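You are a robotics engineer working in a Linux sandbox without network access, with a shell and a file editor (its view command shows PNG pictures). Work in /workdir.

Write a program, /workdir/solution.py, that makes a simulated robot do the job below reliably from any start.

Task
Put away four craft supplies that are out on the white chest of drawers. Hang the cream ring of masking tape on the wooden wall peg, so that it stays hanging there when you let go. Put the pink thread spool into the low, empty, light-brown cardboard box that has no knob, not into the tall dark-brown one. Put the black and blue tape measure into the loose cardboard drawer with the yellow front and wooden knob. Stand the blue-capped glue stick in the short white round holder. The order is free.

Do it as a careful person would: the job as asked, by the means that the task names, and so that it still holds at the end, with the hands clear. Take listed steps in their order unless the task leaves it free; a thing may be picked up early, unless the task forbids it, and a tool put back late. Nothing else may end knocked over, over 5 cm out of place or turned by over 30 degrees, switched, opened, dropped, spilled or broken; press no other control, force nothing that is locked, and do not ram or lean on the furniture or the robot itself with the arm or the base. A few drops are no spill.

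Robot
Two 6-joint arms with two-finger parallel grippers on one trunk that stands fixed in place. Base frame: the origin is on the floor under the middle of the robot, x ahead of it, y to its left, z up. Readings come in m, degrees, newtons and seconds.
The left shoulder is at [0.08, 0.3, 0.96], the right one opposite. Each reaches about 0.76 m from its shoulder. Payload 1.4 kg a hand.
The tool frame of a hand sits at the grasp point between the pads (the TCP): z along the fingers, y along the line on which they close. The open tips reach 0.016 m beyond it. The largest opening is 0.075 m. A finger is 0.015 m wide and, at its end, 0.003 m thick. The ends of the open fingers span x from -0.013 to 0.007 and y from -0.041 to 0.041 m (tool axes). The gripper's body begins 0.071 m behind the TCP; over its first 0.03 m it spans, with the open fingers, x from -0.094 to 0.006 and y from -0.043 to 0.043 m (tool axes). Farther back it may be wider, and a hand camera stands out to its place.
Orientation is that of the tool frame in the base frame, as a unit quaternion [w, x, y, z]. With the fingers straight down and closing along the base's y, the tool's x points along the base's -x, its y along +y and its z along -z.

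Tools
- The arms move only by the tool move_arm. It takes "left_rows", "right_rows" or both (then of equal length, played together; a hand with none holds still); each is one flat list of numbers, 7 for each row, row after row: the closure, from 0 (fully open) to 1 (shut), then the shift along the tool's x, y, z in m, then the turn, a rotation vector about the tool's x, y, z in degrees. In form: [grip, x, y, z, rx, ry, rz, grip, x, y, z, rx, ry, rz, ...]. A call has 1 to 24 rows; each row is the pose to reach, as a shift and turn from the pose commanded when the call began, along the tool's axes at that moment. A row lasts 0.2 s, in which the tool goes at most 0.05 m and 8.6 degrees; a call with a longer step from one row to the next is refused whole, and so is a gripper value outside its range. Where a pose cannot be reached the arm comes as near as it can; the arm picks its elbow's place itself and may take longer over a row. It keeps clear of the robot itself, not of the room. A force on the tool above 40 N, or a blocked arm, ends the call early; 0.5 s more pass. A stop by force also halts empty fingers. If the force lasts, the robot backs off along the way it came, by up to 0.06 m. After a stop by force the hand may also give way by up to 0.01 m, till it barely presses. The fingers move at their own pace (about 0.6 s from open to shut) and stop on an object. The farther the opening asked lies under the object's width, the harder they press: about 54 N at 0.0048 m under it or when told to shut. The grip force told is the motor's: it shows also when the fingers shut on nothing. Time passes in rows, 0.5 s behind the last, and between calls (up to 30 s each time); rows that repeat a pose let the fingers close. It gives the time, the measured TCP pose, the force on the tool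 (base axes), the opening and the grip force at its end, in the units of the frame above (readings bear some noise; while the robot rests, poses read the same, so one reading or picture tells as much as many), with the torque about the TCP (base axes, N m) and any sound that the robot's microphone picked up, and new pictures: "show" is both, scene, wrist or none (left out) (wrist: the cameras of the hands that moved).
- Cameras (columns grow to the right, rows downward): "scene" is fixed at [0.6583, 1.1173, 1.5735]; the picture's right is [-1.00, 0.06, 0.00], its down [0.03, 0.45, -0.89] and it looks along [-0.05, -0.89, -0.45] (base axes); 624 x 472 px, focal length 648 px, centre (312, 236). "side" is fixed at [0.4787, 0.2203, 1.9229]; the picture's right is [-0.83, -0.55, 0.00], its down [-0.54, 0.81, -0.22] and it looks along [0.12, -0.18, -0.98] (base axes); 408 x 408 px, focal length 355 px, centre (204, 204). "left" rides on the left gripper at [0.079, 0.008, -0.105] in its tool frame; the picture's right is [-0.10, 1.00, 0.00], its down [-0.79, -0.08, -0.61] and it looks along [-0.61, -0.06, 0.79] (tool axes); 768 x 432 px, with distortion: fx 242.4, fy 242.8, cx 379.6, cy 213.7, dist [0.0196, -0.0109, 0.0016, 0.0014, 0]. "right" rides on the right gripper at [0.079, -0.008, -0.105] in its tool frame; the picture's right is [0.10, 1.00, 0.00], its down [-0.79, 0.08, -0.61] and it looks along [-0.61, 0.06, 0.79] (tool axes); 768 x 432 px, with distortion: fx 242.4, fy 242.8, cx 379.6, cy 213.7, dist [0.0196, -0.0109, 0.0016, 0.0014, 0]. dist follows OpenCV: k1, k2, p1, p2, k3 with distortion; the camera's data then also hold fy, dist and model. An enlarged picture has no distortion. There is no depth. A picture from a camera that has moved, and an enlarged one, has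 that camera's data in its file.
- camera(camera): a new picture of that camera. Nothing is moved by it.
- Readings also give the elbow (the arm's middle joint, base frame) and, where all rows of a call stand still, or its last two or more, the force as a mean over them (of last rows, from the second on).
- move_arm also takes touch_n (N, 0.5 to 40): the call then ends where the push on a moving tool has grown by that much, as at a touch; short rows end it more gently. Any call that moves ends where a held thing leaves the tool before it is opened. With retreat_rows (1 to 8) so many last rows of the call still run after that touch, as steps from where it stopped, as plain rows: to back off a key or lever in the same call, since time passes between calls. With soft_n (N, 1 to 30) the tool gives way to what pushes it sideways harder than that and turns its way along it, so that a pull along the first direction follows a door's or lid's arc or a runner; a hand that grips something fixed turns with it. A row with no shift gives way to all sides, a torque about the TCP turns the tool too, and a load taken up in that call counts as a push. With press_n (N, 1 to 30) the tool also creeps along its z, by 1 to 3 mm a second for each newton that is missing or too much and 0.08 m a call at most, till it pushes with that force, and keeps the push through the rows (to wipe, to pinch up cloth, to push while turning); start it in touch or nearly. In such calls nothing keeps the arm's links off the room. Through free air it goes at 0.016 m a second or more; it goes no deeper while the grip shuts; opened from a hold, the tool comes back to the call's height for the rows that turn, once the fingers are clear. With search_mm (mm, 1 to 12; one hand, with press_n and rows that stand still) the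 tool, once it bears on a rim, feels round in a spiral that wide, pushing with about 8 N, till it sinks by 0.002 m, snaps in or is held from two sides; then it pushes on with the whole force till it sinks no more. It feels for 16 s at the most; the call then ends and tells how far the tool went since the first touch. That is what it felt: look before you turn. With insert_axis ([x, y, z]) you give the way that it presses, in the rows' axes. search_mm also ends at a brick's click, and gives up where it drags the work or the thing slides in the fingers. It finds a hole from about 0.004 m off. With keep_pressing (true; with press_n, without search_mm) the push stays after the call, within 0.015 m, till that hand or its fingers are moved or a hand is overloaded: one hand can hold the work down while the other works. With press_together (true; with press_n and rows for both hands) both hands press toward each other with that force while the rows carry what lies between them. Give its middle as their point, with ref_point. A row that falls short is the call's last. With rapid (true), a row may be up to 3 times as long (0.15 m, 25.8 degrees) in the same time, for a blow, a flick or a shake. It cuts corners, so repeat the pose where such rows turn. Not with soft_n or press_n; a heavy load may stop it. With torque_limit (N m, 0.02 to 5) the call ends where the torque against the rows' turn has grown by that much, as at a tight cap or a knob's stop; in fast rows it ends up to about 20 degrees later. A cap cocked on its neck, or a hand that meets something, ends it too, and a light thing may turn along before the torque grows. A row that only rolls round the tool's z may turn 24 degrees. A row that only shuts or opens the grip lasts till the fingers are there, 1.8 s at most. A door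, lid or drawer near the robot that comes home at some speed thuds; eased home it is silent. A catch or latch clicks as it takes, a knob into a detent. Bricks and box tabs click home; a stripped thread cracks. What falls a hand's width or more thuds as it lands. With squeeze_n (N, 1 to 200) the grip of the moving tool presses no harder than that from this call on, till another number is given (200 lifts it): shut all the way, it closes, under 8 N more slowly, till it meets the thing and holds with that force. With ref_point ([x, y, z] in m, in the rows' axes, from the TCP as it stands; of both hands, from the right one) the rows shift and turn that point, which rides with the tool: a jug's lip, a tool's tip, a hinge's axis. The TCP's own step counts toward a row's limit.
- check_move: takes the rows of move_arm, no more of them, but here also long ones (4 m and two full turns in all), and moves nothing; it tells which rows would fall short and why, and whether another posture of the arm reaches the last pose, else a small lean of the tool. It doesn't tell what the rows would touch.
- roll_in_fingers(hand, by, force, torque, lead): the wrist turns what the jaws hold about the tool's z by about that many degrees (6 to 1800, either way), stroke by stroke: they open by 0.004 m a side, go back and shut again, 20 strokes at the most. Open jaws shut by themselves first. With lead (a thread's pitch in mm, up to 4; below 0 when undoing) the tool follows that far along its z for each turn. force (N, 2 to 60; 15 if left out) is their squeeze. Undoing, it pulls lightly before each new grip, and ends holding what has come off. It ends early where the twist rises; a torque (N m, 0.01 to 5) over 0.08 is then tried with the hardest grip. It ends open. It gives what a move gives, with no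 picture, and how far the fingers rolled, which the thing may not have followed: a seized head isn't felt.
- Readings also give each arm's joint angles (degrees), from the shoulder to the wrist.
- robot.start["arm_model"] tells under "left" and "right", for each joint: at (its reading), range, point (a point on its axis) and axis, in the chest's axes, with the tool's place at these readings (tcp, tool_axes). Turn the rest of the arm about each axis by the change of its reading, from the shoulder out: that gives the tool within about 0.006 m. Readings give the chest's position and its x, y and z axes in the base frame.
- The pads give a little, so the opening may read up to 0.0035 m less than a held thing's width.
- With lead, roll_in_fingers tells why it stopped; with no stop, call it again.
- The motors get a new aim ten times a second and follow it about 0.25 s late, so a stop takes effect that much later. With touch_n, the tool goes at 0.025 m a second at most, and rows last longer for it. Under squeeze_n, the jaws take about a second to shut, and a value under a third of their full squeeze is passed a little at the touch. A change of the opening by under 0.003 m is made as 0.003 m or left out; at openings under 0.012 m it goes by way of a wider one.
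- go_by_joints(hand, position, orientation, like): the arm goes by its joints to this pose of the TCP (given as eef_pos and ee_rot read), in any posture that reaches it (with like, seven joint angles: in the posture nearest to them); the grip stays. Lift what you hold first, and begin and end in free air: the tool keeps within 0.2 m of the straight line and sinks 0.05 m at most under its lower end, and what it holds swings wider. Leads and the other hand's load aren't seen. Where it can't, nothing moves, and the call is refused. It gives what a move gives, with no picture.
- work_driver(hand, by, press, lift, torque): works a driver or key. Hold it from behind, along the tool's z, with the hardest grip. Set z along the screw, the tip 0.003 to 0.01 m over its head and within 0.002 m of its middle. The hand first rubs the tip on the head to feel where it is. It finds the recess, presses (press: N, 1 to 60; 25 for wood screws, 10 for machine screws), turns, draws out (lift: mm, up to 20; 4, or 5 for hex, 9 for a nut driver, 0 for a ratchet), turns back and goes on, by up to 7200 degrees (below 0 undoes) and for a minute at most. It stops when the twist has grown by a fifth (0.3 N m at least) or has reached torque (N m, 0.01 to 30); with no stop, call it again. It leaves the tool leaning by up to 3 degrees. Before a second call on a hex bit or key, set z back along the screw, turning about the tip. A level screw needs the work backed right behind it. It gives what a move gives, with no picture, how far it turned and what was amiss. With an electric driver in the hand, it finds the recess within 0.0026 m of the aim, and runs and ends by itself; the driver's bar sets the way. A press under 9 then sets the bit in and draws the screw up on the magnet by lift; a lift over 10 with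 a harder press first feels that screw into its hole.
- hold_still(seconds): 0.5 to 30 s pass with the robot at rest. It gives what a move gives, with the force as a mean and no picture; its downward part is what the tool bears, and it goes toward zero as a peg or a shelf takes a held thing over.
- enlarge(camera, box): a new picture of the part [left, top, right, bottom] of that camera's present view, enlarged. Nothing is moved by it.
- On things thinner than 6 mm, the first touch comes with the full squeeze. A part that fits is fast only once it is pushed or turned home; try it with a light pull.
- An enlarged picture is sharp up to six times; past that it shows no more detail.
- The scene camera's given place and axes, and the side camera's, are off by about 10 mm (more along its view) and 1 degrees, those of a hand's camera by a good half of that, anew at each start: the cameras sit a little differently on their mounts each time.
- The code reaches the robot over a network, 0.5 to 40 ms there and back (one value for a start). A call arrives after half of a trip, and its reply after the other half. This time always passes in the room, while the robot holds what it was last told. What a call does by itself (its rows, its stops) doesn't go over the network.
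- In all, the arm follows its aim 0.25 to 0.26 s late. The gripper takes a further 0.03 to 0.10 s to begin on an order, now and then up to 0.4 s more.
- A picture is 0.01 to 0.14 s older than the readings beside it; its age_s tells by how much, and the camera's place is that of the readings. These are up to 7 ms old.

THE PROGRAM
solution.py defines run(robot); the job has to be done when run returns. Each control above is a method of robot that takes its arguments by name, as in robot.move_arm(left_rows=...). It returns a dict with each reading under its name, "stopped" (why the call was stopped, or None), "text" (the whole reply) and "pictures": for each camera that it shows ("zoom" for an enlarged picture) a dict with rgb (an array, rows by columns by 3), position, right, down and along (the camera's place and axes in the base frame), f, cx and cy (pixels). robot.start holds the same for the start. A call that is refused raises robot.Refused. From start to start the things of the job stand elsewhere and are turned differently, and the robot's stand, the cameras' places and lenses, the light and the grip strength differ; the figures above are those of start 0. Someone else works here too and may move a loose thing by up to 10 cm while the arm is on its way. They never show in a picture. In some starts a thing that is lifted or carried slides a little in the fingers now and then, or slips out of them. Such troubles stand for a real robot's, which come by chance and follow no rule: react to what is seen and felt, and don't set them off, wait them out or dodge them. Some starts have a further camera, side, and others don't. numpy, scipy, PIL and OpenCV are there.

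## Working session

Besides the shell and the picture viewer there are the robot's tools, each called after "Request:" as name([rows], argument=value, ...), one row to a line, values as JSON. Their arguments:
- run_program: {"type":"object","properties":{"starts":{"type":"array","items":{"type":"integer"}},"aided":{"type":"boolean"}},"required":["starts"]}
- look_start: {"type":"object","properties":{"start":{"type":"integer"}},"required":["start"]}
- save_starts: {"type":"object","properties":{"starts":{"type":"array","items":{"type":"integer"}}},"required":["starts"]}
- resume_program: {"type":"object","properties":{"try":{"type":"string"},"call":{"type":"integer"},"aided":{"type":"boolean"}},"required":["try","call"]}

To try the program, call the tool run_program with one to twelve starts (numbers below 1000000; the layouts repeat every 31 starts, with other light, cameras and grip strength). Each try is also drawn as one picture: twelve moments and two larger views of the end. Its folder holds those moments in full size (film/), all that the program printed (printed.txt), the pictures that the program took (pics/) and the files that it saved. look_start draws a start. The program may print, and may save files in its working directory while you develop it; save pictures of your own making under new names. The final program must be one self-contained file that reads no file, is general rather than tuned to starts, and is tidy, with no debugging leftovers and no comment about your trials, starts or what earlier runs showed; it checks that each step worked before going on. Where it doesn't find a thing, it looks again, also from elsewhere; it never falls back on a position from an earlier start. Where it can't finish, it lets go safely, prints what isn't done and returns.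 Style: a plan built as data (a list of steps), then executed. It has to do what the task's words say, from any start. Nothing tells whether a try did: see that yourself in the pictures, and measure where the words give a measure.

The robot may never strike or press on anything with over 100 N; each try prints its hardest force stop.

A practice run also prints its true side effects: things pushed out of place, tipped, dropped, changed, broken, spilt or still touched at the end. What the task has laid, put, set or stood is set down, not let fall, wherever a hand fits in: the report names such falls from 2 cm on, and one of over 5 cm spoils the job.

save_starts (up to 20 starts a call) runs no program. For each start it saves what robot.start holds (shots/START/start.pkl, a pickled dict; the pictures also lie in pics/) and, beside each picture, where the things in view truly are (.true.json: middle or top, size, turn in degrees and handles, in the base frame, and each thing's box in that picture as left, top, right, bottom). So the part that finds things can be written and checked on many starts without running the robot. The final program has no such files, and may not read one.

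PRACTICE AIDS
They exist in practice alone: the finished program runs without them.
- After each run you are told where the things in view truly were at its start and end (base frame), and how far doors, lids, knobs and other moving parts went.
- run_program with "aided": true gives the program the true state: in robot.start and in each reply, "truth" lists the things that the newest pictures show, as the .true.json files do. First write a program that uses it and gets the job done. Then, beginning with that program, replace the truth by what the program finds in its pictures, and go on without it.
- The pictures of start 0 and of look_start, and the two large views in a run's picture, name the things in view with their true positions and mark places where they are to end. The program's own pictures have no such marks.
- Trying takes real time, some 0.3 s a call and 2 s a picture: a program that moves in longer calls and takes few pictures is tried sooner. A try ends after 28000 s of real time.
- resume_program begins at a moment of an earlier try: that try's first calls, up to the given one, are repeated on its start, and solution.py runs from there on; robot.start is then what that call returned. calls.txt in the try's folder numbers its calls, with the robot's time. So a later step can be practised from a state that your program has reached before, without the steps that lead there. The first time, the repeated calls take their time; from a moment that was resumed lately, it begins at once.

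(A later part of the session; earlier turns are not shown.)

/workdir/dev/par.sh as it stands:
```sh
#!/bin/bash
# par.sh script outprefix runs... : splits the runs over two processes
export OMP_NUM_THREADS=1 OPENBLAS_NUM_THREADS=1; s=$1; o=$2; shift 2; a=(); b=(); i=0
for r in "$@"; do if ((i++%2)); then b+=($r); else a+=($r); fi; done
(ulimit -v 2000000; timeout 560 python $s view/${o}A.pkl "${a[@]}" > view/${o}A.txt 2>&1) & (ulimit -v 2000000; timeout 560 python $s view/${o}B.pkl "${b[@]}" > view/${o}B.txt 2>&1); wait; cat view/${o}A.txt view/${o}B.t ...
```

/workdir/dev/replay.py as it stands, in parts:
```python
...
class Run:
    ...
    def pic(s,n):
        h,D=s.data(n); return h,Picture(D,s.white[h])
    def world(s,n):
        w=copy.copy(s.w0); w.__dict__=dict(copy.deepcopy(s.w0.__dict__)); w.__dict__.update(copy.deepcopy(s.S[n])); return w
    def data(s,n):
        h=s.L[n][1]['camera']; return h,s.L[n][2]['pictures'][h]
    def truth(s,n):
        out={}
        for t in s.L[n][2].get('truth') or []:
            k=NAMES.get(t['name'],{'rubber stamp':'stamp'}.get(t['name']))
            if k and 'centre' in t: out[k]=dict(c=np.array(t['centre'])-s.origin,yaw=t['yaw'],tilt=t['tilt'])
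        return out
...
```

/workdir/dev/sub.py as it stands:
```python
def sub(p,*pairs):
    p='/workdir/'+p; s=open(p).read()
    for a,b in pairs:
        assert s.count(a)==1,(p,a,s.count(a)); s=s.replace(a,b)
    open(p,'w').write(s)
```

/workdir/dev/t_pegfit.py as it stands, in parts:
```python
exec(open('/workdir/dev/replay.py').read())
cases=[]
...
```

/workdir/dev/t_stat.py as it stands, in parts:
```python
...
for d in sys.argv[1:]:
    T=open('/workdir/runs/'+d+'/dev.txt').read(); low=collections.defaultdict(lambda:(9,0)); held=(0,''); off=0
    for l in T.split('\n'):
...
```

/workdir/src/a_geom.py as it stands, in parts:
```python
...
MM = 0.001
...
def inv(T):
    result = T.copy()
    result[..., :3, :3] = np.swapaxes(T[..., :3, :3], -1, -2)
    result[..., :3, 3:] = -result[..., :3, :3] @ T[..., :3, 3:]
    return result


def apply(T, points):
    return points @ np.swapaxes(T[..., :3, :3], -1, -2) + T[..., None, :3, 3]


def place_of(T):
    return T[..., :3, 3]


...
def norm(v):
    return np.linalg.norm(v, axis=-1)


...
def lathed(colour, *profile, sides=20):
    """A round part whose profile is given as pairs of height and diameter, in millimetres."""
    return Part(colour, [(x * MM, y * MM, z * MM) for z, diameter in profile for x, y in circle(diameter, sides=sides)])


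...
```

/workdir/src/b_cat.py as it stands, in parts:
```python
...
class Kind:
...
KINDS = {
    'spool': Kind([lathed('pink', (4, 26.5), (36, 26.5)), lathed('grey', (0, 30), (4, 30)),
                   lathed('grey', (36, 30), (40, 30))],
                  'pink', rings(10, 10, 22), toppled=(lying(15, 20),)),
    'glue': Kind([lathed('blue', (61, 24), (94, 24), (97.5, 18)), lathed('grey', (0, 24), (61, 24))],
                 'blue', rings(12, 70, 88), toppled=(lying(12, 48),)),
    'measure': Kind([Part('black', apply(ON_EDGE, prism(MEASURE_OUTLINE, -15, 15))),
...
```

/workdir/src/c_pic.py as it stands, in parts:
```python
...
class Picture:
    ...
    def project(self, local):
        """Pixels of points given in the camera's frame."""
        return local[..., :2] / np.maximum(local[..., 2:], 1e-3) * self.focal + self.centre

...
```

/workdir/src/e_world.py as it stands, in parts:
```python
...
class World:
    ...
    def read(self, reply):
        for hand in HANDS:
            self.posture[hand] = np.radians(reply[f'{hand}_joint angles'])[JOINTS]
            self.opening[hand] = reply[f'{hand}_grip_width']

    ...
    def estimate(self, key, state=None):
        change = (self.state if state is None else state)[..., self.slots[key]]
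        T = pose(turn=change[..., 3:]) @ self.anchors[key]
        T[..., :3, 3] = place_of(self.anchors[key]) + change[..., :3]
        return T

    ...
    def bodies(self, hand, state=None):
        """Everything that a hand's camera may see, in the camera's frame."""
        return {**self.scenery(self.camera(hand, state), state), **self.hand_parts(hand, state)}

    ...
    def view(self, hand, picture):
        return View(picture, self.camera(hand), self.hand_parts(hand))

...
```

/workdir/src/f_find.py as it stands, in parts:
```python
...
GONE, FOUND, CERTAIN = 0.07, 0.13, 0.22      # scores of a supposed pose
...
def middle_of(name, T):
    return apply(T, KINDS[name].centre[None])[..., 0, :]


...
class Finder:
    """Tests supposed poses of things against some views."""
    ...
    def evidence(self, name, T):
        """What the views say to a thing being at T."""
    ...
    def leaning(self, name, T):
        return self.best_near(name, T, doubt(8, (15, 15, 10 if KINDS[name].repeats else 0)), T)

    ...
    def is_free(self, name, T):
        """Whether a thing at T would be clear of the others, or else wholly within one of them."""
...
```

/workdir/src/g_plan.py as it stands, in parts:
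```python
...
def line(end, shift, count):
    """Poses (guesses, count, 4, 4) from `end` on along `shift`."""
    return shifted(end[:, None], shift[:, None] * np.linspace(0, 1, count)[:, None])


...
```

View /workdir/view/a.png

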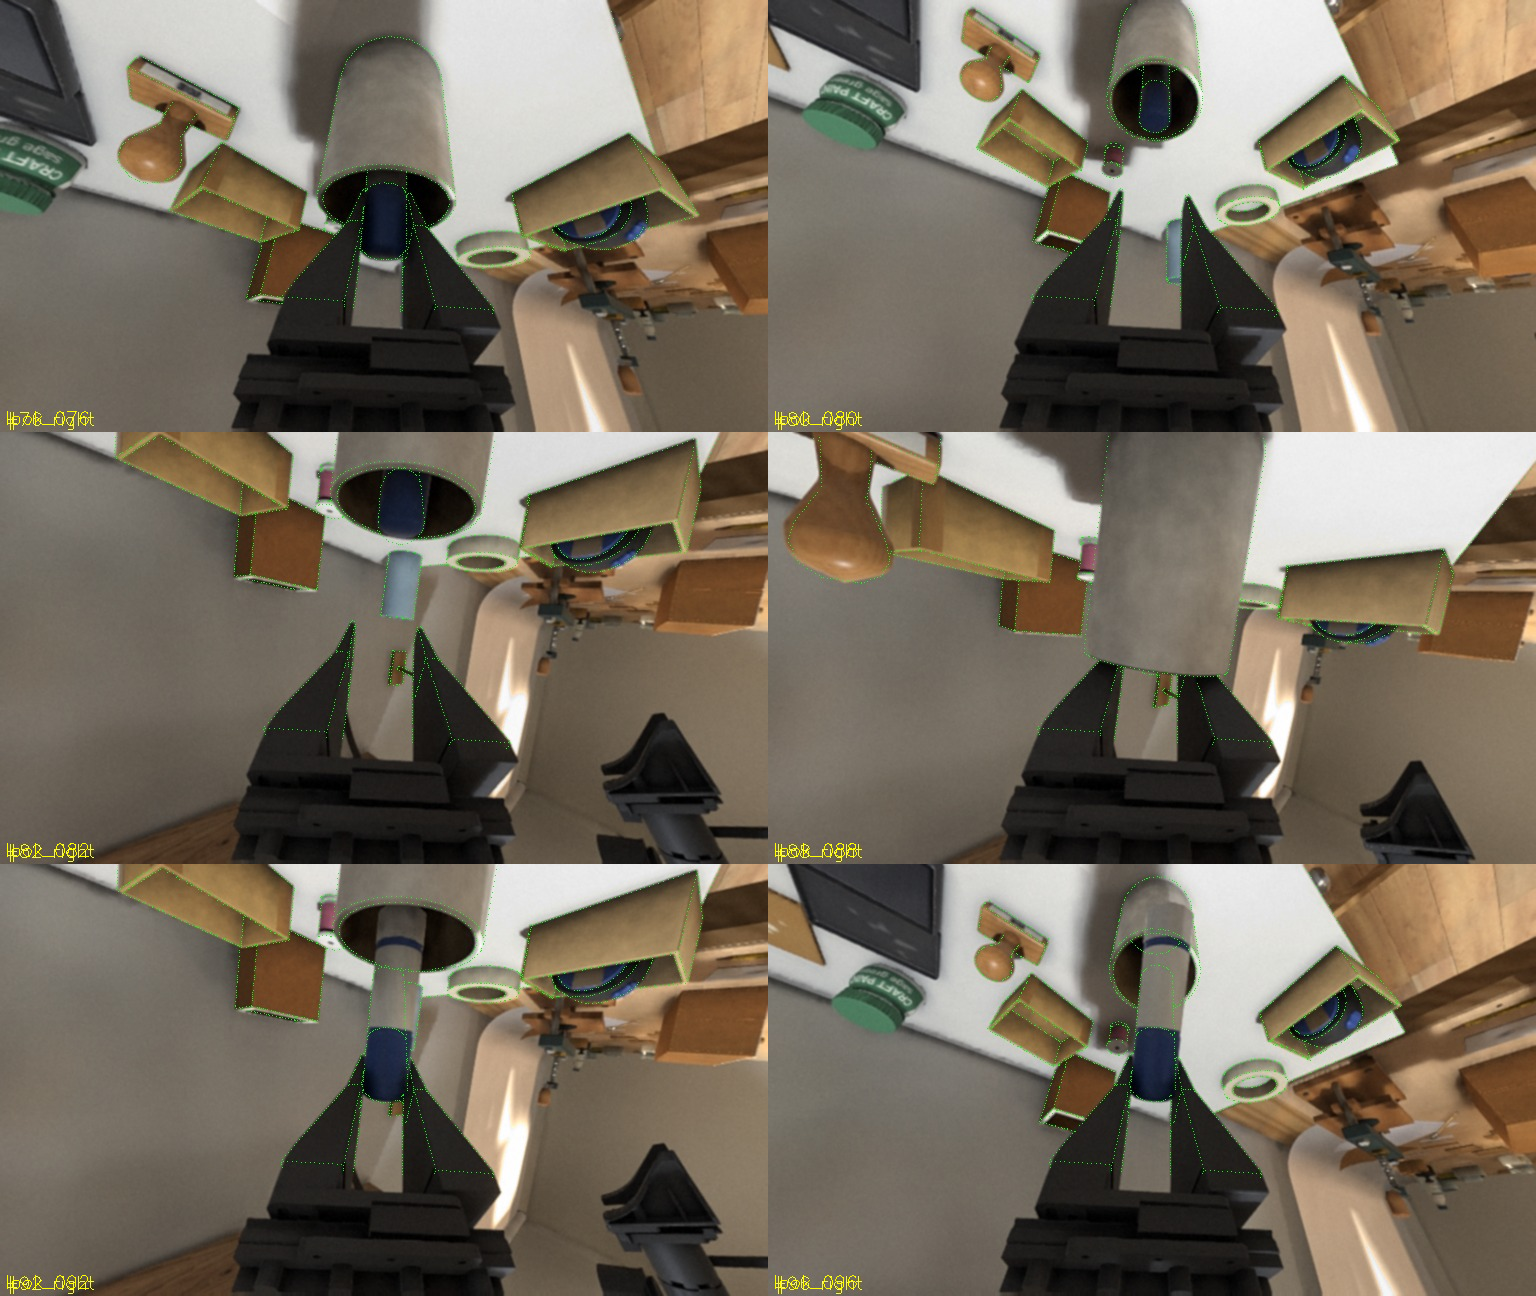

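View /workdir/runs/013_start225/film.png

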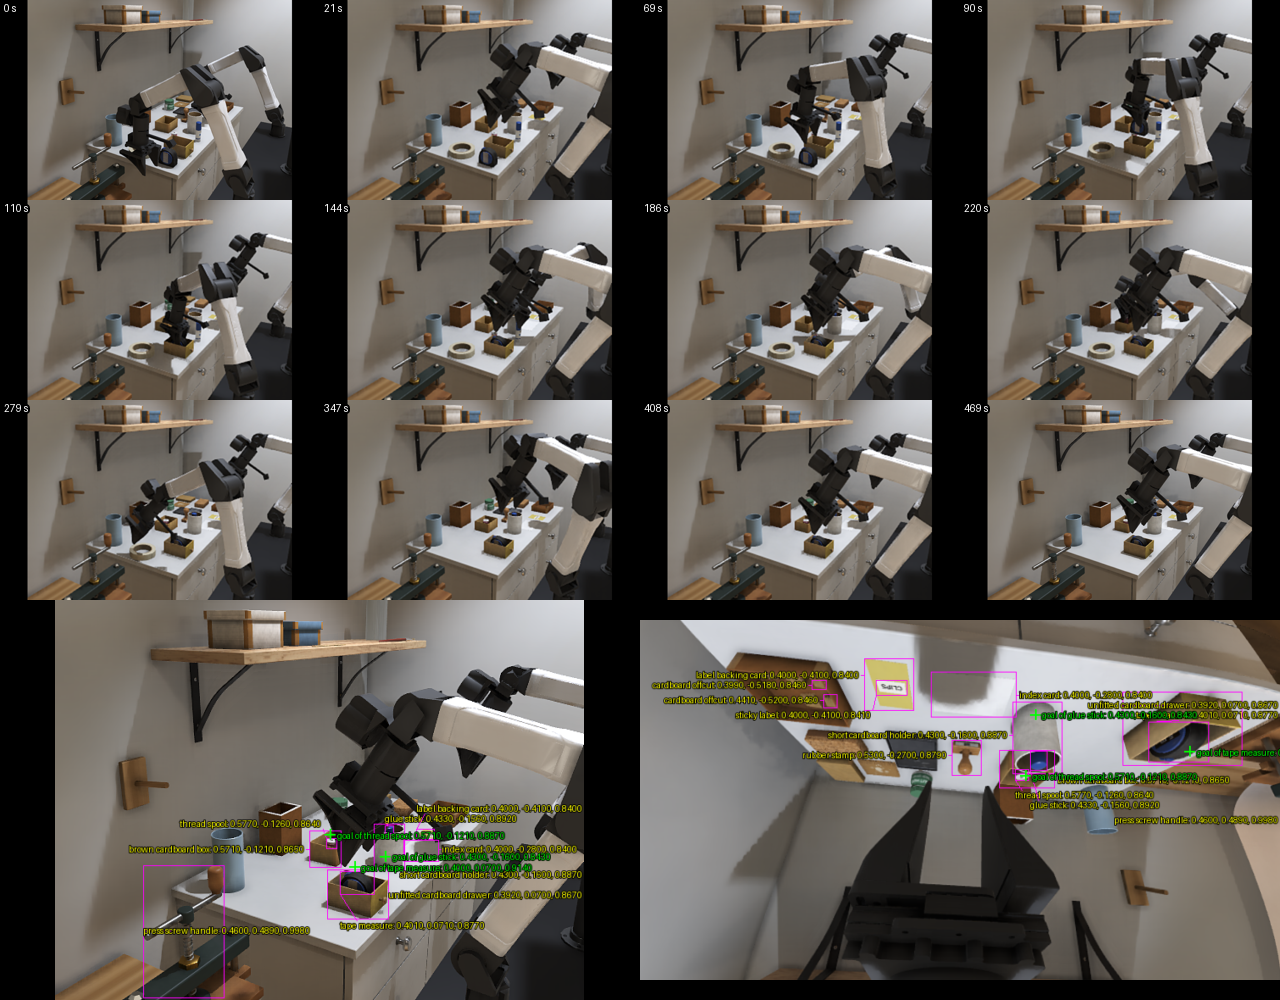

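```bash
cd /workdir && for d in runs/*/dev.txt; do grep -H -B3 "has left the fingers" $d | grep -v "  off " | grep -E "left the tool|SETBACK" | sed 's/; the commanded pose is now the measured one//; s#runs/##; s#/dev.txt##' | cut -c1-200; done; ls runs | wc -l; grep -l "tilt.*'left'\|'right'" runs/*/dev.txt | wc -l
```

```text
008_start53-[ 25]   #28 l t76.7 8 rows to [-32.4  -3.2 -66.2] [-0.1  0.3 -0.1] F [0.2 0.6 0.1] w0.0 g43 stopped in row 7 (left hand): the held thing left the tool
008_start53:[ 25] SETBACK the measure has left the fingers
008_start53-[109]   #166 l t345.0 8 rows to [-33.6  -1.2 -69.7] [-0.  -0.1 -0.1] F [ 0.6 -0.4  0.4] w0.0 g39 stopped in row 7 (left hand): the held thing left the tool
008_start53:[109] SETBACK the ring has left the fingers
010_start40-[ 94]   #135 l t268.5 8 rows to [-35.5  -4.  -64. ] [-0.2  0.4 -0.1] F [ 2.  -0.8 -0.3] w0.0 g0 stopped in row 8 (left hand): the held thing left the tool
010_start40:[ 94] SETBACK the ring has left the fingers
010_start94-[ 76]   #68 r t179.1 8 rows to [-15.8   1.2 -73. ] [ 0.2 -0.5  1.2] F [ 0.   0.3 -1. ] w0.0 g3 stopped in row 8 (right hand): the held thing left the tool
010_start94:[ 76] SETBACK the glue has left the fingers
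011_start96-[ 41]   #31 l t90.6 8 rows to [-35.7   2.  -67.7] [ 0.1 -0.1 -0.1] F [ 1.1 -0.1  0.1] w0.0 g40 stopped in row 7 (left hand): the held thing left the tool
011_start96:[ 41] SETBACK the measure has left the fingers
011_start96-[ 54]   #45 l t120.6 8 rows to [-41.   -0.1 -63.8] [-0.  -0.1  0.2] F [ 0.9 -1.   1.2] w0.0 g39 stopped in row 8 (left hand): the held thing left the tool
011_start96:[ 54] SETBACK the measure has left the fingers
011_start96-[ 65]   #58 l t148.5 8 rows to [-40.6   1.1 -65.5] [-0.4 -0.4 -0.3] F [-0.8  0.2  0.5] w0.0 g0 stopped in row 7 (left hand): the held thing left the tool
011_start96:[ 65] SETBACK the measure has left the fingers
012_start115-[ 51]   #35 l t108.2 17 rows to [-26.5 -94.6  12. ] [33.8  0.1 78.4] F [-2.2  2.  -2.1] w0.0 g42 stopped in row 3 (left hand): the held thing left the tool
012_start115:[ 51] SETBACK the measure has left the fingers
013_start225-[125]   #123 l t265.1 8 rows to [-51.5   0.9 -54. ] [-0.3  0.  -0. ] F [ 0.1 -0.3  0.8] w0.0 g37 stopped in row 7 (left hand): the held thing left the tool
013_start225:[125] SETBACK the ring has left the fingers
013_start225-[138]   #141 l t301.4 20 rows to [-209.6   59.7    3.5] [ 10.  -62.1 -81.4] F [-2.2  1.1 -0.7] w0.0 g28 stopped in row 7 (left hand): the held thing left the tool heard: thud, thud
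013_start225:[138] SETBACK the ring has left the fingers
013_start239-[ 61]   #35 l t93.1 4 rows to [-12.6  -5.9  -6.8] [ 1.3 -2.4 -1.2] F [ 0.9 -0.3  0.1] w0.2 g0 stopped in row 3 (left hand): the held thing left the tool
013_start239:[ 61] SETBACK the measure has left the fingers
013_start239-[145]   #152 l t330.6 8 rows to [-52.7  -4.5 -55. ] [-0.   0.1 -0.1] F [-1.   0.2  0.3] w0.0 g0 stopped in row 7 (left hand): the held thing left the tool
013_start239:[145] SETBACK the ring has left the fingers
65
54
```

```bash
cd /workdir && grep -v "^\[ *[0-9]*\]    off" runs/013_start202/dev.txt | cut -c1-200 | awk '/PLAN ring/{f=1} f' | head -100; cat dev/replay.py
```

```text
[121] PLAN ring peg left 1.4 [ 0.  47.  22.4] pitch -41 gap 17 lean 1 [38.4]
[122] PLAN ring peg right 877.0
[122] ROUTE right room 30
[122]   #130 r t274.8 15 rows to [ 163.  -198.2 -285.6] [-8.6  7.3 -9.3] F [1.9 1.9 2.7] w39.8 g0 
[122] ROUTE left room 30
[122]   #131 l t278.4 15 rows to [-144.7 -192.6  242.5] [43.6 -9.7 59.2] F [-5.2  1.5 -0.8] w43.9 g0 
[123]    put ring [ 229.3 -123.3   12.5] tilt 0 ()
[123] LOOK #132 mea 0.5/0.13 rin 0.8/0.50(-3 3 0|0/0) tum 0.6/0.33 tal 0.5/0.55 dra 0.6/0.30 box 0.6/0.28 sta 0.7/0.23
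[123] SETBACK the ring is not where it was
[130] PLAN ring peg left 1.5 [ 0.  47.  22.5] pitch -39 gap 17 lean 4 [40.9]
[130] PLAN ring peg right 877.2
[130] ROUTE left room 30
[130]   #133 l t290.5 16 rows to [-17.5  50.8  21.8] [-47.4   0.2 -57.2] F [-2.1  1.5  0.9] w43.9 g0 
[131]    put ring [ 238.9 -150.3   12.5] tilt 0 ()
[131] LOOK #134 spo 0.3/0.35 rin 0.8/0.50 tum 0.7/0.47 tal 0.5/0.56 box 0.4/0.39
[131] SETBACK the ring is not where it was
[137] PLAN ring peg left 1.8 [ 0.  47.  22.7] pitch -40 gap 13 lean 0 [37.6]
[138] PLAN ring peg right 880.0
[138] ROUTE left room 30
[138]   #135 l t301.0 11 rows to [ 14.7 -98.4  -7.3] [30.2  0.8 37.3] F [-6.4  3.4 -1.6] w43.9 g0 
[139] LOOK #136 spo 0.3/0.10 rin 0.8/0.43 tum 0.5/0.35 hol 0.7/0.24 tal 0.4/0.47 box 0.6/0.33 sta 0.8/0.22
[139]   #137 l t303.4 3 rows to [0. 0. 0.] [0. 0. 0.] F [-6.4  3.5 -1.2] w43.9 g0 
[139]   #138 l t305.1 6 rows to [25.7 -2.4 27.2] [ 1.  -0.1  0.6] F [ 5.3 -3.3  1.2] w43.9 g0 
[139]   #139 l t306.4 4 rows to [-6.2  0.5 -5.8] [-0.1 -1.   0.2] F [ 7.6 -2.9  1. ] w43.9 g0 
[139]   #140 l t307.8 4 rows to [-3.9  1.1 -3.4] [-0.2 -0.4  0. ] F [-1.2 -0.7 -1.8] w43.9 g0 
[140] LOOK #141 rin 0.8/0.46 tum 0.4/0.48 hol 0.4/0.18 box 0.5/0.32 sta 0.8/0.22
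[140]   #142 l t310.8 8 rows to [22.4  1.8 26.2] [-0.3 -0.4 -0.1] F [ 1.  -0.1  1.3] w43.9 g0 
[140]   #143 l t312.5 6 rows to [13.5  0.2  8.6] [-0.1  1.4 -0.4] F [ 1.3 -0.9  2.2] w43.9 g0 
[140]   #144 l t313.9 4 rows to [3.8 0.  2.6] [-0.1  0.8 -0.2] F [-3.1  1.2  1.2] w43.9 g0 
[140] LOOK #145 rin 0.7/0.43 tum 0.3/0.55
[140]   #146 l t317.4 6 rows to [0. 0. 0.] [0. 0. 0.] F [-1.3  0.7  0.9] w18.5 g26 
[140]    put ring [ 3.  47.  11.7] tilt 140 ('left',)
[140]   #147 l t319.5 8 rows to [-52.1  -1.6 -57.1] [ 0.3 -0.5  0.1] F [-4.1  1.8 -3.4] w17.3 g27 
[140]   #148 l t320.9 4 rows to [-11.    0.2  -7. ] [-0.5 -1.7  0.6] F [ 4.3 -2.  -0.8] w17.3 g27 
[140]   #149 l t322.2 4 rows to [-8.1  1.  -7.4] [-0.3 -1.2  0.3] F [ 4.6 -2.8 -1.2] w17.3 g26 
[142] LOOK #150 spo 0.3/0.20 mea 0.3/0.21 *rin 0.7/0.37(-1 -0 -1|4/4) tum 0.4/0.36 hol 0.7/0.18 box 0.5/0.33 sta 0.8/0.22
[143] REPLAN ring peg 1.7 lean 4 [37.1]
[144] ROUTE left room 27
[144]   #151 l t330.2 21 rows to [ -33.9  237.9 -176.7] [-46.5 -54.2  43.4] F [0.  0.3 1.3] w16.7 g26 
[145] LOOK #152 *rin 0.7/0.22(-1 -2 -0|89/89) tum 0.4/0.31 tal 0.4/0.20 box 0.4/0.42 peg 0.4/0.46
[145]   #153 l t332.8 5 rows to [23.3 -9.5  3.2] [0.8 3.6 1. ] F [-5.7  0.7  0.2] w16.7 g26 
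[145]   #154 l t334.2 4 rows to [-1.5  5.   2.8] [-0.3  0.6  0.3] F [-3.9 -0.1 -1.3] w16.7 g27 
[145]   #155 l t335.5 4 rows to [-5.   4.6  1.7] [-0.6 -0.6  0.2] F [-2.2 -0.1 -1.7] w16.7 g26 
[146] LOOK #156 *rin 0.7/0.24(-1 -2 -0|86/86) tum 0.5/0.26 box 0.5/0.34 peg 0.6/0.31
[146]   #157 l t338.2 6 rows to [21.4  3.8 33.3] [-0.5 -0.4  0.3] F [-7.3  0.2 -1.2] w16.7 g26 
[146]   #158 l t339.6 4 rows to [ 10.  -10.9  -3.1] [ 0.8  0.9 -0.6] F [-9.4  0.   0.9] w16.7 g26 
[146] LOOK #159 *rin 0.7/0.29(-1 -1 -1|86/86) tum 0.4/0.26 box 0.4/0.38 peg 0.7/0.29
[146]   #160 l t341.8 5 rows to [21.3 -0.3 28.7] [ 0.1 -0.3  0.1] F [-9.  -0.4 -0.3] w16.7 g26 
[146]   #161 l t343.2 4 rows to [ 1.9 -1.4 -0.1] [ 0.3  0.  -0.1] F [-6.9 -0.3  0.2] w16.7 g26 
[147] LOOK #162 *rin 0.7/0.29(-1 -1 -1|86/86) tum 0.4/0.22 peg 0.6/0.31
[147]   #163 l t345.8 7 rows to [ 14.1 -18.7  -8. ] [-0.1 -0.   0.1] F [-0.5 -0.6  1.3] w16.7 g26 
[147]   #164 l t347.1 4 rows to [ 1.7 -3.7 -3.1] [-0.1 -0.   0.1] F [1.2 0.4 1.4] w16.7 g27 
[147]    put ring [429.7  76.2 241.6] tilt 87 ()
[147]   #165 l t348.5 3 rows to [0. 0. 0.] [0. 0. 0.] F [-2.3 -0.3  1.5] w52.5 g0 
[147]   #166 l t350.4 7 rows to [-38.7  -4.6 -57.6] [ 0.9  0.9 -0.6] F [ 6.  -0.2 -2.2] w52.5 g0 
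[147]   #167 l t351.7 4 rows to [-9.5  8.7  2.9] [-0.8 -0.7  0.1] F [ 3.8  0.6 -1.5] w52.5 g0 
[148] LOOK #168 rin 0.8/0.29 tum 0.4/0.29 box 0.5/0.37 peg 0.4/0.46
[148] ROUTE left room 30
[148]   #169 l t357.7 21 rows to [-201.1   22.  -382.3] [  8.4  85.4 -54.2] F [ 1.8 -0.3  2.3] w52.5 g0 
[149] LOOK #170 spo 0.3/0.10 mea 0.4/0.14 rin 0.4/0.11 hol 0.7/0.27 tal 0.6/0.44 dra 0.7/0.31 box 0.7/0.34
[150] LOOK #171 glu 0.3/0.54 mea 0.4/0.28 rin 0.9/0.34 tum 0.8/0.55 hol 0.8/0.21 dra 0.6/0.40 box 0.4/0.34 sta 0.8/0.27 peg 0.6/0.30
[150] END peak MB 283
exec(open('/workdir/dev/lib.py').read())
import copy
class Run:
    def __init__(s,d):
        s.d=d if d.startswith('/') else '/workdir/runs/'+d; s.L=pickle.load(open(s.d+'/log.pkl','rb')); s.S=pickle.load(open(s.d+'/snap.pkl','rb')); s.start=s.L[0][2]
        s.looks=sorted(n for n in s.S if n>0 and -n in s.S); s.w0=World(s.start)
        pegs=[t['top'] for _,_,o in s.L for t in o.get('truth') or [] if t['name']=='wall peg']
        s.origin=np.array(pegs[0])-[0.792,0.255,1.121]+[0.368,0.1785,0.84] if pegs else None
        s.white=s.S[s.looks[0]].get('white') or {h:rough_white([D for hh,D in (s.data(n) for n,_ in s.survey()) if hh==h]) for h in HANDS}
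    def pic(s,n):
        h,D=s.data(n); return h,Picture(D,s.white[h])
    def world(s,n):
        w=copy.copy(s.w0); w.__dict__=dict(copy.deepcopy(s.w0.__dict__)); w.__dict__.update(copy.deepcopy(s.S[n])); return w
    def data(s,n):
        h=s.L[n][1]['camera']; return h,s.L[n][2]['pictures'][h]
    def truth(s,n):
        out={}
        for t in s.L[n][2].get('truth') or []:
            k=NAMES.get(t['name'],{'rubber stamp':'stamp'}.get(t['name']))
            if k and 'centre' in t: out[k]=dict(c=np.array(t['centre'])-s.origin,yaw=t['yaw'],tilt=t['tilt'])
        return out
    def survey(s):
        last=s.start
        for n,(t,k,o) in enumerate(s.L[:s.looks[0]]):
            if 'left_joint angles' in o: last=o
            if t=='camera': yield n,last
```

```bash
cd /workdir && export OMP_NUM_THREADS=1 OPENBLAS_NUM_THREADS=1 && cat dev/lib.py | head -40; cat > dev/t_band.py <<'E'
exec(open('/workdir/dev/replay.py').read())
ims=[]
for d in '013_start218 013_start204 013_start239 013_start220 012_start115 013_start217'.split():
    R=Run(d); ns=[n for n in R.looks if R.S[n]['holders'].get('glue')]; i=R.looks.index(ns[0])
    for n in (R.looks[i-2],R.looks[i-1],ns[0]):
        w=R.world(-n); h,p=R.pic(n); T=w.bodies(h)['glue']; eye=place_of(inv(T)); a=np.arctan2(eye[1],eye[0])
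        zz,aa=np.mgrid[104:-6:-0.25,-1.4:1.4:0.03]
        P=np.stack([0.012*np.cos(a+aa),0.012*np.sin(a+aa),zz*MM],-1); px=p.project(apply(T,P)).astype(np.float32)
        im=cv2.remap(R.data(n)[1]['rgb'],px[...,0],px[...,1],cv2.INTER_CUBIC)[:,:,::-1].copy()
        for z in range(0,101,10): cv2.line(im,(0,(104-z)*4),(8,(104-z)*4),(0,255,255),1)
        ims.append(im)
    del R
cv2.imwrite('view/a.png',np.hstack(ims))
E
python dev/t_band.py
```

```text
import pickle,glob,json,sys,os,time
for _f in sorted(glob.glob('/workdir/src/[a-z]_*.py')):
    if os.path.basename(_f)[0]<=os.environ.get('UPTO','z'): exec(compile(open(_f).read(),_f,'exec'))
np.set_printoptions(precision=3,suppress=True,linewidth=170)
NAMES={'masking tape':'ring','thread spool':'spool','brown cardboard box':'box','tape measure':'measure','unfitted cardboard drawer':'drawer','glue stick':'glue','short cardboard holder':'holder'}
def true_poses(truth):
    out={}
    for t in truth:
        if t['name']=='wall peg': out['peg']=np.array(t['top'])
        n=NAMES.get(t['name'])
        if n and 'centre' in t:
            c=np.array(t['centre']); yaw=t['yaw']*DEG; c[2]=t['foot_top_z'][0]
            if n=='drawer': yaw-=np.pi/2; c[:2]-=0.008*np.array([np.cos(yaw),np.sin(yaw)])
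            out[n]=pose(c,Z*yaw)
    return out
def overlay(pic,o,scale=1,im=None):
    im=cv2.resize(pic.rgb[:,:,::-1].clip(0,255).astype(np.uint8),None,fx=scale,fy=scale,interpolation=cv2.INTER_CUBIC) if im is None else im
    for p in o.pixel:
        u,v=((p+0.5)*scale).astype(int); im[v:v+1+(scale>1),u:u+1+(scale>1)]=(0,255,0)
    return im
def grid(ims,n,path):
    H=max(i.shape[0] for i in ims);W=max(i.shape[1] for i in ims); o=[]
    for i in ims:
        c=np.zeros((H,W,3),np.uint8); c[:i.shape[0],:i.shape[1]]=i; o.append(c)
    while len(o)%n:o.append(np.zeros_like(o[0]))
    cv2.imwrite(path,np.vstack([np.hstack(o[i:i+n]) for i in range(0,len(o),n)]))
def read_tool(o,h):
    w,x,y,z=o[h+'_ee_rot']; return pose(o[h+'_eef_pos'],Rotation.from_quat([x,y,z,w]).as_rotvec())
def nominal_mount(start,h):
    m=start['arm_model'][h]; d=start['pictures'][h]
    return inv(frame(np.add(m['tcp'],start['chest position']),*m['tool_axes']))@frame(d['position'],d['right'],d['down'],d['along'])
Picture.rgb=property(lambda s:np.exp(s.tone@np.linalg.inv(TONES))*230-10)
```

View /workdir/view/a.png

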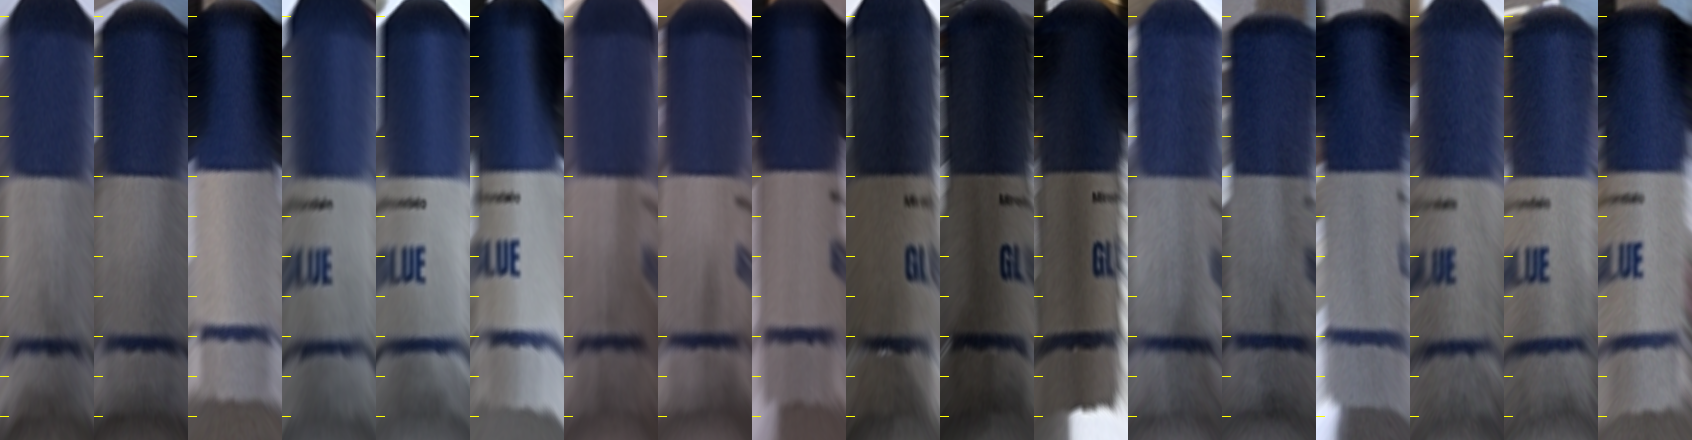

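```bash
cd /workdir && cat src/c_pic.py
```

```text
# ---------------------------------------------------------------------------------------------
# Pictures and colours
# ---------------------------------------------------------------------------------------------

# A pixel's tone is its brightness, warmth (red against blue) and tint (magenta against green),
# in hundredths of a logarithm, taken against the lit chest top.  Shade is warmer than light, so
# each colour is a curve: rows of brightness, warmth, tint and scatter, from dark to bright.
COLOURS = {
    'white': [(-30, 0, 0, 2), (30, 0, 0, 2)],
    'grey': [(-210, 7, -1, 3.5), (-80, 6, -0.5, 2.5), (30, 1, -0.5, 2)],
    'cream': [(-180, 15, -4, 4), (-100, 14, -4.5, 3.5), (-40, 9.5, -4, 2), (30, 6.5, -3, 1.7)],
    'tan': [(-250, 32, -10, 10), (-190, 39, -10, 8), (-140, 33, -9, 4), (-20, 32, -11, 2.5)],
    'card': [(-320, 10, 0, 9), (-240, 27, -4, 8), (-160, 28, -6, 5), (-110, 25.5, -6.5, 3.5), (-20, 24, -7, 2.5)],
    'buff': [(-260, 22, -4, 6), (-160, 22, -5, 5), (-110, 17, -4, 3), (-60, 17, -4, 2.5)],
    'yellow': [(-210, 37, -20, 6), (-120, 41, -22, 4), (-20, 39, -23, 3)],
    'blue': [(-260, -25, 8, 9), (-160, -35, 11, 7), (-70, -42, 12, 9), (-20, -30, 10, 10)],
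    'sky': [(-160, -1, -2, 3), (-120, -3, -2, 3), (-70, -10, -2, 3), (10, -10, -2, 2)],
    'pink': [(-260, 19, 22, 8), (-160, 19, 29, 6), (-30, 16, 36, 5)],
    'black': [(-320, 4, 1, 6), (-220, 6, 1, 4.5), (-100, 1, 1, 2.5)],
    'brown': [(-200, 42, -6, 5), (-70, 45, -4, 3)],
    'wood': [(-210, 32, -5, 5), (-120, 34, -4, 4), (-20, 36, -6, 4.5)],
}
COLOUR_NAMES = list(COLOURS)
TONES = np.float32([[1 / 3, 1 / 2, 1 / 2], [1 / 3, 0, -1], [1 / 3, -1 / 2, 1 / 2]]) * 100
OPPONENTS = np.float32([[1.5, 0, 1 / 3], [-1.5, -1.5, 1 / 3], [0, 1.5, 1 / 3]])
NOTHING = -1
QUARTER_TURN = np.array([[0, 1], [-1, 0]])


def sample(image, pixels):
    """The image's values at pixel positions of any shape; beyond the border, the border's."""
    flat = pixels.reshape(-1, 2).astype(np.float32)
    padded = np.zeros((len(flat) // 1024 + 1, 1024, 2), np.float32)
    padded.reshape(-1, 2)[:len(flat)] = flat
    values = cv2.remap(image, padded, None, cv2.INTER_LINEAR, borderMode=cv2.BORDER_REPLICATE)
    return values.reshape(-1, *image.shape[2:])[:len(flat)].reshape(pixels.shape[:-1] + image.shape[2:])


def burnt_out(rgb):
    """The pixels that may be overexposed.  The level at which that sets in differs between pictures."""
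    blue, least = (level > max(0.975 * np.percentile(level, 99.5), 215) for level in (rgb[..., 2], rgb.min(-1)))
    return blue | least


def misfit(index, tone):
    """How far the warmth and tint of tones lie from a colour's curve, and the scatter that is usual there."""
    levels, *curves = np.transpose(COLOURS[COLOUR_NAMES[index]])
    warmth, tint, scatter = (np.interp(tone[..., 0], levels, curve) for curve in curves)
    return tone[..., 1] - warmth, tone[..., 2] - tint, scatter


def rough_white(pictures):
    """A camera's colour cast, from the coolest of the bright greys in its pictures: the lit chest top."""
    blurred = [cv2.blur(data['rgb'], (5, 5))[::3, ::3] + 1.0 for data in pictures]
    rgb = np.vstack([rgb[~burnt_out(rgb)] for rgb in blurred])
    warmth = np.log(rgb[:, 0] / rgb[:, 2])
    grey = np.abs(warmth) < 0.3
    grey &= rgb.min(1) > 0.6 * np.percentile(rgb[grey], 98)
    white = rgb[grey & (np.abs(warmth - np.percentile(warmth[grey], 15)) < 0.02)].mean(0)
    return np.float32(white / white.mean())


class Picture:
    """A picture freed of distortion and colour cast."""

    def __init__(self, data, white):
        self.focal = np.array([data['f'], data.get('fy', data['f'])])
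        self.centre = np.array([data['cx'], data['cy']]) - 0.5
        rgb = np.asarray(data['rgb'], np.float32)
        self.size = np.array(rgb.shape[1::-1])
        if 'dist' in data:
            K = np.vstack([np.column_stack([np.diag(self.focal), self.centre]), Z])
            maps = cv2.initUndistortRectifyMap(K, np.asarray(data['dist'], float), None, K, tuple(self.size), cv2.CV_32FC1)
            rgb = cv2.remap(rgb, *maps, cv2.INTER_CUBIC, borderMode=cv2.BORDER_REPLICATE).clip(0, 255)
        rgb = cv2.GaussianBlur(rgb, (0, 0), 0.6)
        balanced = np.where(burnt_out(rgb)[..., None], rgb.mean(-1, keepdims=True), rgb / white) + 10
        self.tone = np.log(balanced / 230) @ TONES
        self.level = cv2.GaussianBlur(balanced.mean(-1), (0, 0), 1)
        dx, dy = (cv2.Sobel(rgb @ OPPONENTS, cv2.CV_32F, i, 1 - i, scale=1 / 8) for i in (1, 0))
        self.structure = np.dstack([dot(dx, dx), 2 * dot(dx, dy), dot(dy, dy)])
        self.maps = {}

    def colour_map(self, index, blur):
        """How well pixels agree with a colour, from 0 to 255; of a blurred map every blur-th is kept."""
        if (index, blur) not in self.maps:
            if blur:
                agreement = cv2.GaussianBlur(self.colour_map(index, 0), (0, 0), blur)[::blur, ::blur]
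            else:
                brightness, curve = self.tone[..., 0], COLOURS[COLOUR_NAMES[index]]
                warmth, tint, scatter = misfit(index, self.tone)
                off = (warmth ** 2 + 3 * tint ** 2) / (2.2 * scatter) ** 2
                off += ((brightness - brightness.clip(curve[0][0], curve[-1][0])) / 20) ** 2
                agreement = 255 / (1 + off ** 1.5) + 0.5
            self.maps[index, blur] = agreement.astype(np.uint8)
        return self.maps[index, blur]

    def colour(self, index, pixels, blur):
        """How well pixels agree with a colour, from 0 to 1."""
        return sample(self.colour_map(index, blur), pixels / max(blur, 1)) / np.float32(255)

    def agreement(self, colours, pixels, blur=0):
        """Agreement of pixels (first axis: as `colours`) with their colours; 0 for NOTHING."""
        result = np.zeros(pixels.shape[:-1], np.float32)
        for index in np.unique(colours[colours != NOTHING]):
            result[colours == index] = self.colour(index, pixels[colours == index], blur)
        return result

    def colouring(self, bodies, name, outline):
        """The colours that a body should show at pixels spread over it, and the agreement with them."""
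        low, high = outline.min(0), outline.max(0)
        pixels = np.mgrid[low[0]:high[0]:20j, low[1]:high[1]:20j].reshape(2, -1).T
        around = pixels + np.array([(0, 0), (-1, -1), (-1, 1), (1, -1), (1, 1)])[:, None]
        _, colours, owners = (a.reshape(5, -1) for a in cast(bodies, self.rays(around.reshape(-1, 2))))
        within = ((owners == list(bodies).index(name)) & (colours == colours[0])).all(0)
        return np.column_stack([colours[0], self.agreement(colours[0], pixels)])[within]

    def leftover_cast(self, bodies):
        """For pixels on the things among the bodies: by how much their tone is off."""
        pixels = np.mgrid[:self.size[0]:3, :self.size[1]:3].reshape(2, -1).T
        _, colours, owners = cast(bodies, self.rays(pixels))
        colours[~np.isin(np.array([*bodies, ''])[owners], list(KINDS))] = NOTHING
        tone = sample(self.tone, pixels)
        return np.vstack([np.column_stack(misfit(index, tone[colours == index])[:2]) for index in range(len(COLOURS))])

    def contrast(self, pixels, direction):
        """How fast the picture changes at pixels along directions."""
        dx, dy = np.moveaxis(direction, -1, 0)
        return np.sqrt(np.maximum(dot(sample(self.structure, pixels), np.stack([dx * dx, dx * dy, dy * dy], -1)), 0))

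    def project(self, local):
        """Pixels of points given in the camera's frame."""
        return local[..., :2] / np.maximum(local[..., 2:], 1e-3) * self.focal + self.centre

    def rays(self, pixels):
        flat = (pixels - self.centre) / self.focal
        return unit(np.concatenate([flat, np.ones_like(flat[..., :1])], -1))

    def shows(self, pixels, border=4):
        return ((pixels > border) & (pixels < self.size - 1 - border)).all(-1)


def cast(bodies, rays):
    """Casts rays from the camera at bodies, given by name with their poses in the camera's frame.

    Gives for each ray the distance, the colour and the index of the body that it meets.
    """
    depth, colour, owner = np.full(len(rays), np.inf), np.full(len(rays), NOTHING), np.full(len(rays), NOTHING)
    for index, (name, T) in enumerate(bodies.items()):
        origin, local = place_of(inv(T)), rays @ T[:3, :3]
        for part in SHAPES[name]:
            toward = part.centre - origin
            ahead = np.maximum(local @ toward, 0)
            near = np.flatnonzero(toward @ toward - ahead ** 2 < part.radius ** 2)
            if len(near):
                distance, lined = part.hit(origin, local[near])
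                closer = distance < depth[near]
                near = near[closer]
                depth[near], owner[near] = distance[closer], index
                colour[near] = np.where(lined[closer], COLOUR_NAMES.index(part.lining), COLOUR_NAMES.index(part.colour))
    return depth, colour, owner


class Outline:
    """The edges that the wanted bodies should show in a picture, as sample points."""

    def __init__(self, picture, bodies, wanted):
        self.picture = picture
        found = [(name, part.outline(place_of(inv(bodies[name])))) for name in wanted for part in SHAPES[name]]
        owner = np.concatenate([np.full(len(edges), list(bodies).index(name)) for name, edges in found])
        own = np.concatenate([edges for _, edges in found])
        T = np.array(list(bodies.values()))[owner]
        local, along = np.einsum('nij,nkj->kni', T[:, :3, :3], own)
        local += place_of(T)
        pixel = picture.project(local)
        tangent = unit(picture.project(local + 1e-5 * along) - pixel)
        cells = np.column_stack([pixel // 3, np.abs(tangent[:, 0]) > 0.7, owner])
        keep = np.unique(cells, axis=0, return_index=True)[1]
        self.whole = dict(zip(bodies, np.bincount(owner[keep], minlength=len(bodies))))
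        keep = keep[(local[keep, 2] > 0.02) & picture.shows(pixel[keep])]
        keep = keep[cast(bodies, unit(local[keep]))[0] > norm(local[keep]) - 2.5 * MM]
        normal = tangent[keep] @ QUARTER_TURN
        sides = pixel[keep, None] + np.array([[-2], [2]]) * normal[:, None]
        _, colours, owners = (a.reshape(-1, 2) for a in cast(bodies, picture.rays(sides.reshape(-1, 2))))
        mine = owners == owner[keep, None]
        flip, real = ~mine[:, 0], mine.any(1)
        normal[flip], colours[flip] = -normal[flip], colours[flip, ::-1]
        keep = keep[real]
        self.owner = np.array(list(bodies))[owner[keep]]
        self.point, self.pixel, self.depth = own[keep, 0], pixel[keep], local[keep, 2]
        self.normal, (self.inside, outside) = normal[real], colours[real].T
        self.ending = np.where(self.inside != outside, self.inside, NOTHING)

    def __len__(self):
        return len(self.owner)

    def pixels(self, bodies):
        """Where the points show (points, guesses, 2) for stacks of guessed poses of the bodies."""
        local = np.zeros((len(next(iter(bodies.values()))), len(self), 3))
        for name in set(self.owner):
            local[:, self.owner == name] = apply(bodies[name], self.point[self.owner == name])
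        return self.picture.project(local).swapaxes(0, 1)

    def boundary(self, pixels, blur):
        """How well each point's colour ends there, for points put at pixels (points, guesses, 2)."""
        step = self.normal[:, None] * max(blur, 1.5)
        within, beyond = (self.picture.agreement(self.ending, pixels + s, blur) for s in (-step, step))
        return (within - beyond) * self.picture.shows(pixels, 0)

    def match(self, tolerance):
        """For each point the picture's most likely edge: its offset along the normal, and a weight."""
        picture, normal = self.picture, self.normal[:, None]
        steps = np.arange(-9, 10)
        pixels = self.pixel[:, None] + steps[:, None] * normal
        across = picture.contrast(pixels, normal)
        along = picture.contrast(pixels, normal @ QUARTER_TURN)
        clean = np.maximum((across - along) / sample(picture.level, pixels) - 0.008, 0)
        suit = clean / (clean + 0.04) * picture.shows(pixels, 2)
        suit *= np.maximum(*(picture.agreement(self.inside, pixels - k * normal) for k in (1.5, 2.5)))
        suit *= 1 - 0.6 * picture.agreement(self.ending, pixels + 2.5 * normal)
        before, here, after = across[:, :-2], across[:, 1:-1], across[:, 2:]
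        offset = steps[1:-1] + 0.5 * (before - after) / np.minimum(before - 2 * here + after, -1e-9)
        width = tolerance * self.blur()[:, None]
        weight = suit[:, 1:-1] * ((here > before) & (here >= after)) * np.exp(-0.5 * (offset / width) ** 2)
        best = np.arange(len(self)), weight.argmax(1)
        return offset[best].clip(-9, 9), weight[best]

    def blur(self):
        """How far off a true edge may lie, in pixels, through the picture's and the shape's flaws."""
        return np.hypot(0.8, 0.6 * MM * self.picture.focal[0] / self.depth)
```

```bash
cd /workdir && export OMP_NUM_THREADS=1 OPENBLAS_NUM_THREADS=1 && python - <<'E'
exec(open('/workdir/dev/sub.py').read())
sub('src/b_cat.py',
("""    'glue': Kind([lathed('blue', (61, 24), (94, 24), (97.5, 18)), lathed('grey', (0, 24), (61, 24))],
""","""    'glue': Kind([lathed('blue', (60.5, 24), (94, 24), (97.5, 18)), lathed('grey', (0, 24), (60.5, 24)),
                  lathed('blue', (16.3, 24.2), (19.7, 24.2))],
"""))
E
cat > dev/t_rel.py <<'E'
exec(open('/workdir/dev/replay.py').read())
# what follow_released would do after each release
for d in sys.argv[2:]:
    R=Run(d); out=[]
    for a,n in zip(R.looks,R.looks[1:]):
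        for k in KINDS:
            if R.S[-a]['holders'].get(k) and k in R.S[n]['stowed']:
                w=R.world(-n); h,p=R.pic(n); F=Finder(w,[w.view(h,p)]); T0=w.estimate(k); s0=F.evidence(k,T0).score; t=R.truth(n).get(k)
                err=lambda T:'%.0f/%.0f'%(norm(middle_of(k,T)-t['c'])/MM,abs(np.degrees(np.arccos(T[2,2].clip(-1,1)))-t['tilt'])) if t else '?'
                s1,T=F.leaning(k,T0); o='%s %.2f(%s)'%(k[:3],s0,err(T0))
                if s1>max(1.4*s0,FOUND) or s0<GONE: o+=' ->%.2f(%s) free %d'%(s1,err(T),F.is_free(k,T))
                out.append(o)
    print(d[4:],*out,sep=' | ',flush=True)
E
dev/par.sh dev/t_rel.py r $(ls runs | grep -E "01[123]_" | while read r; do [ -f runs/$r/snap.pkl ] && echo $r; done)
```

```text
start106 | mea 0.39(4/0) | glu 0.11(2/1) ->0.29(27/30) free 1 | spo 0.29(1/0) | rin 0.20(2/1)
start112 | mea 0.49(3/0) | glu 0.17(4/0) ->0.35(26/30) free 1 | spo 0.26(2/1) | rin 0.31(1/2)
start118 | mea 0.37(3/1) | glu 0.31(3/1) | spo 0.29(1/2) | rin 0.10(4/0)
start93 | mea 0.49(4/0) | glu 0.38(3/1) | spo 0.39(3/1) | rin 0.21(1/0)
start107 | mea 0.33(4/0) | glu 0.43(4/1) | spo 0.33(1/2) | rin 0.31(1/2)
start124 | mea 0.55(5/0) | glu 0.09(5/1) ->0.14(9/10) free 1 | spo 0.20(8/14) ->0.31(3/1) free 1 | rin 0.02(27/7) ->0.06(12/14) free 1
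start132 | mea 0.45(4/0) | glu 0.11(2/0) ->0.16(15/19) free 1 | spo 0.26(3/1) ->0.37(10/3) free 1 | rin 0.27(2/1)
start146 | mea 0.41(4/0) | glu 0.18(2/1) | spo 0.29(1/1) | rin 0.11(2/1)
start156 | mea 0.30(4/0) | glu 0.12(2/0) | spo 0.54(2/1) | rin 0.29(1/2)
start177 | mea 0.24(4/1) | glu 0.10(3/1) | spo 0.46(1/0) | rin 0.19(4/4)
start201 | mea 0.53(5/0) | glu 0.10(2/1) | spo 0.41(1/1) | rin 0.38(3/0)
start203 | mea 0.45(3/0) | glu 0.46(4/0) | spo 0.34(1/0) | rin 0.28(2/0)
start205 | mea 0.45(4/1) | glu 0.15(2/1) | spo 0.34(1/0) | rin 0.27(3/2)
start218 | mea 0.36(4/1) | glu 0.15(4/1) | glu 0.15(18/2) ->0.42(5/11) free 1 | glu 0.06(13/3) ->0.17(28/40) free 1 | rin 0.25(1/0)
start225 | mea 0.47(4/0) | glu 0.18(2/0) | spo 0.30(3/2)
start239 | mea 0.40(4/0) | glu 0.14(2/0) ->0.44(21/30) free 1 | spo 0.34(2/1) | rin 0.17(3/1)
start110 | mea 0.49(4/0) | glu 0.09(3/0) | spo 0.42(2/1) | rin 0.38(1/1)
start114 | mea 0.39(4/1) | glu 0.17(3/1) | spo 0.34(1/0) | rin 0.20(1/1)
start125 | mea 0.37(4/1) | glu 0.09(2/1) | spo 0.37(2/0) | rin 0.24(3/3)
start96 | mea 0.48(4/1) | glu 0.17(2/2) | spo 0.41(2/1) | rin 0.30(2/0)
start115 | mea 0.33(5/0) | glu 0.12(2/1) | spo 0.34(3/1) | rin 0.07(24/6) ->0.27(7/2) free 1
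start127 | mea 0.35(5/0) | glu 0.16(3/1) | spo 0.38(1/1) | rin 0.30(2/2)
start133 | mea 0.38(5/1) | glu 0.10(3/1) | spo 0.28(2/1) | rin 0.26(2/2)
start155 | mea 0.35(5/0) | glu 0.11(2/1) | spo 0.30(0/1) | rin 0.23(2/2)
start158 | mea 0.33(4/1) | glu 0.09(3/1) ->0.14(14/17) free 1 | spo 0.30(1/1) | rin 0.23(3/1)
start187 | mea 0.39(4/1) | glu 0.19(2/1) | spo 0.37(7/0) | rin 0.20(9/3)
start202 | mea 0.43(6/1) | glu 0.24(4/1) | spo 0.30(1/1) | rin 0.29(3/0)
start204 | mea 0.32(5/0) | glu 0.10(2/1) ->0.15(14/18) free 1 | spo 0.35(3/3) | rin 0.29(2/1)
start217 | mea 0.55(4/0) | glu 0.11(3/0) | spo 0.34(1/2) | rin 0.32(2/0)
start220 | mea 0.43(4/0) | glu 0.11(2/1) | spo 0.43(2/0) | rin 0.33(2/0)
start238 | mea 0.37(3/0) | glu 0.21(3/0) | spo 0.29(2/0) | rin 0.32(2/0)
start248 | mea 0.42(6/0) | glu 0.29(5/1) | spo 0.00(11/0) ->0.35(4/8) free 1 | rin 0.30(2/1)
```

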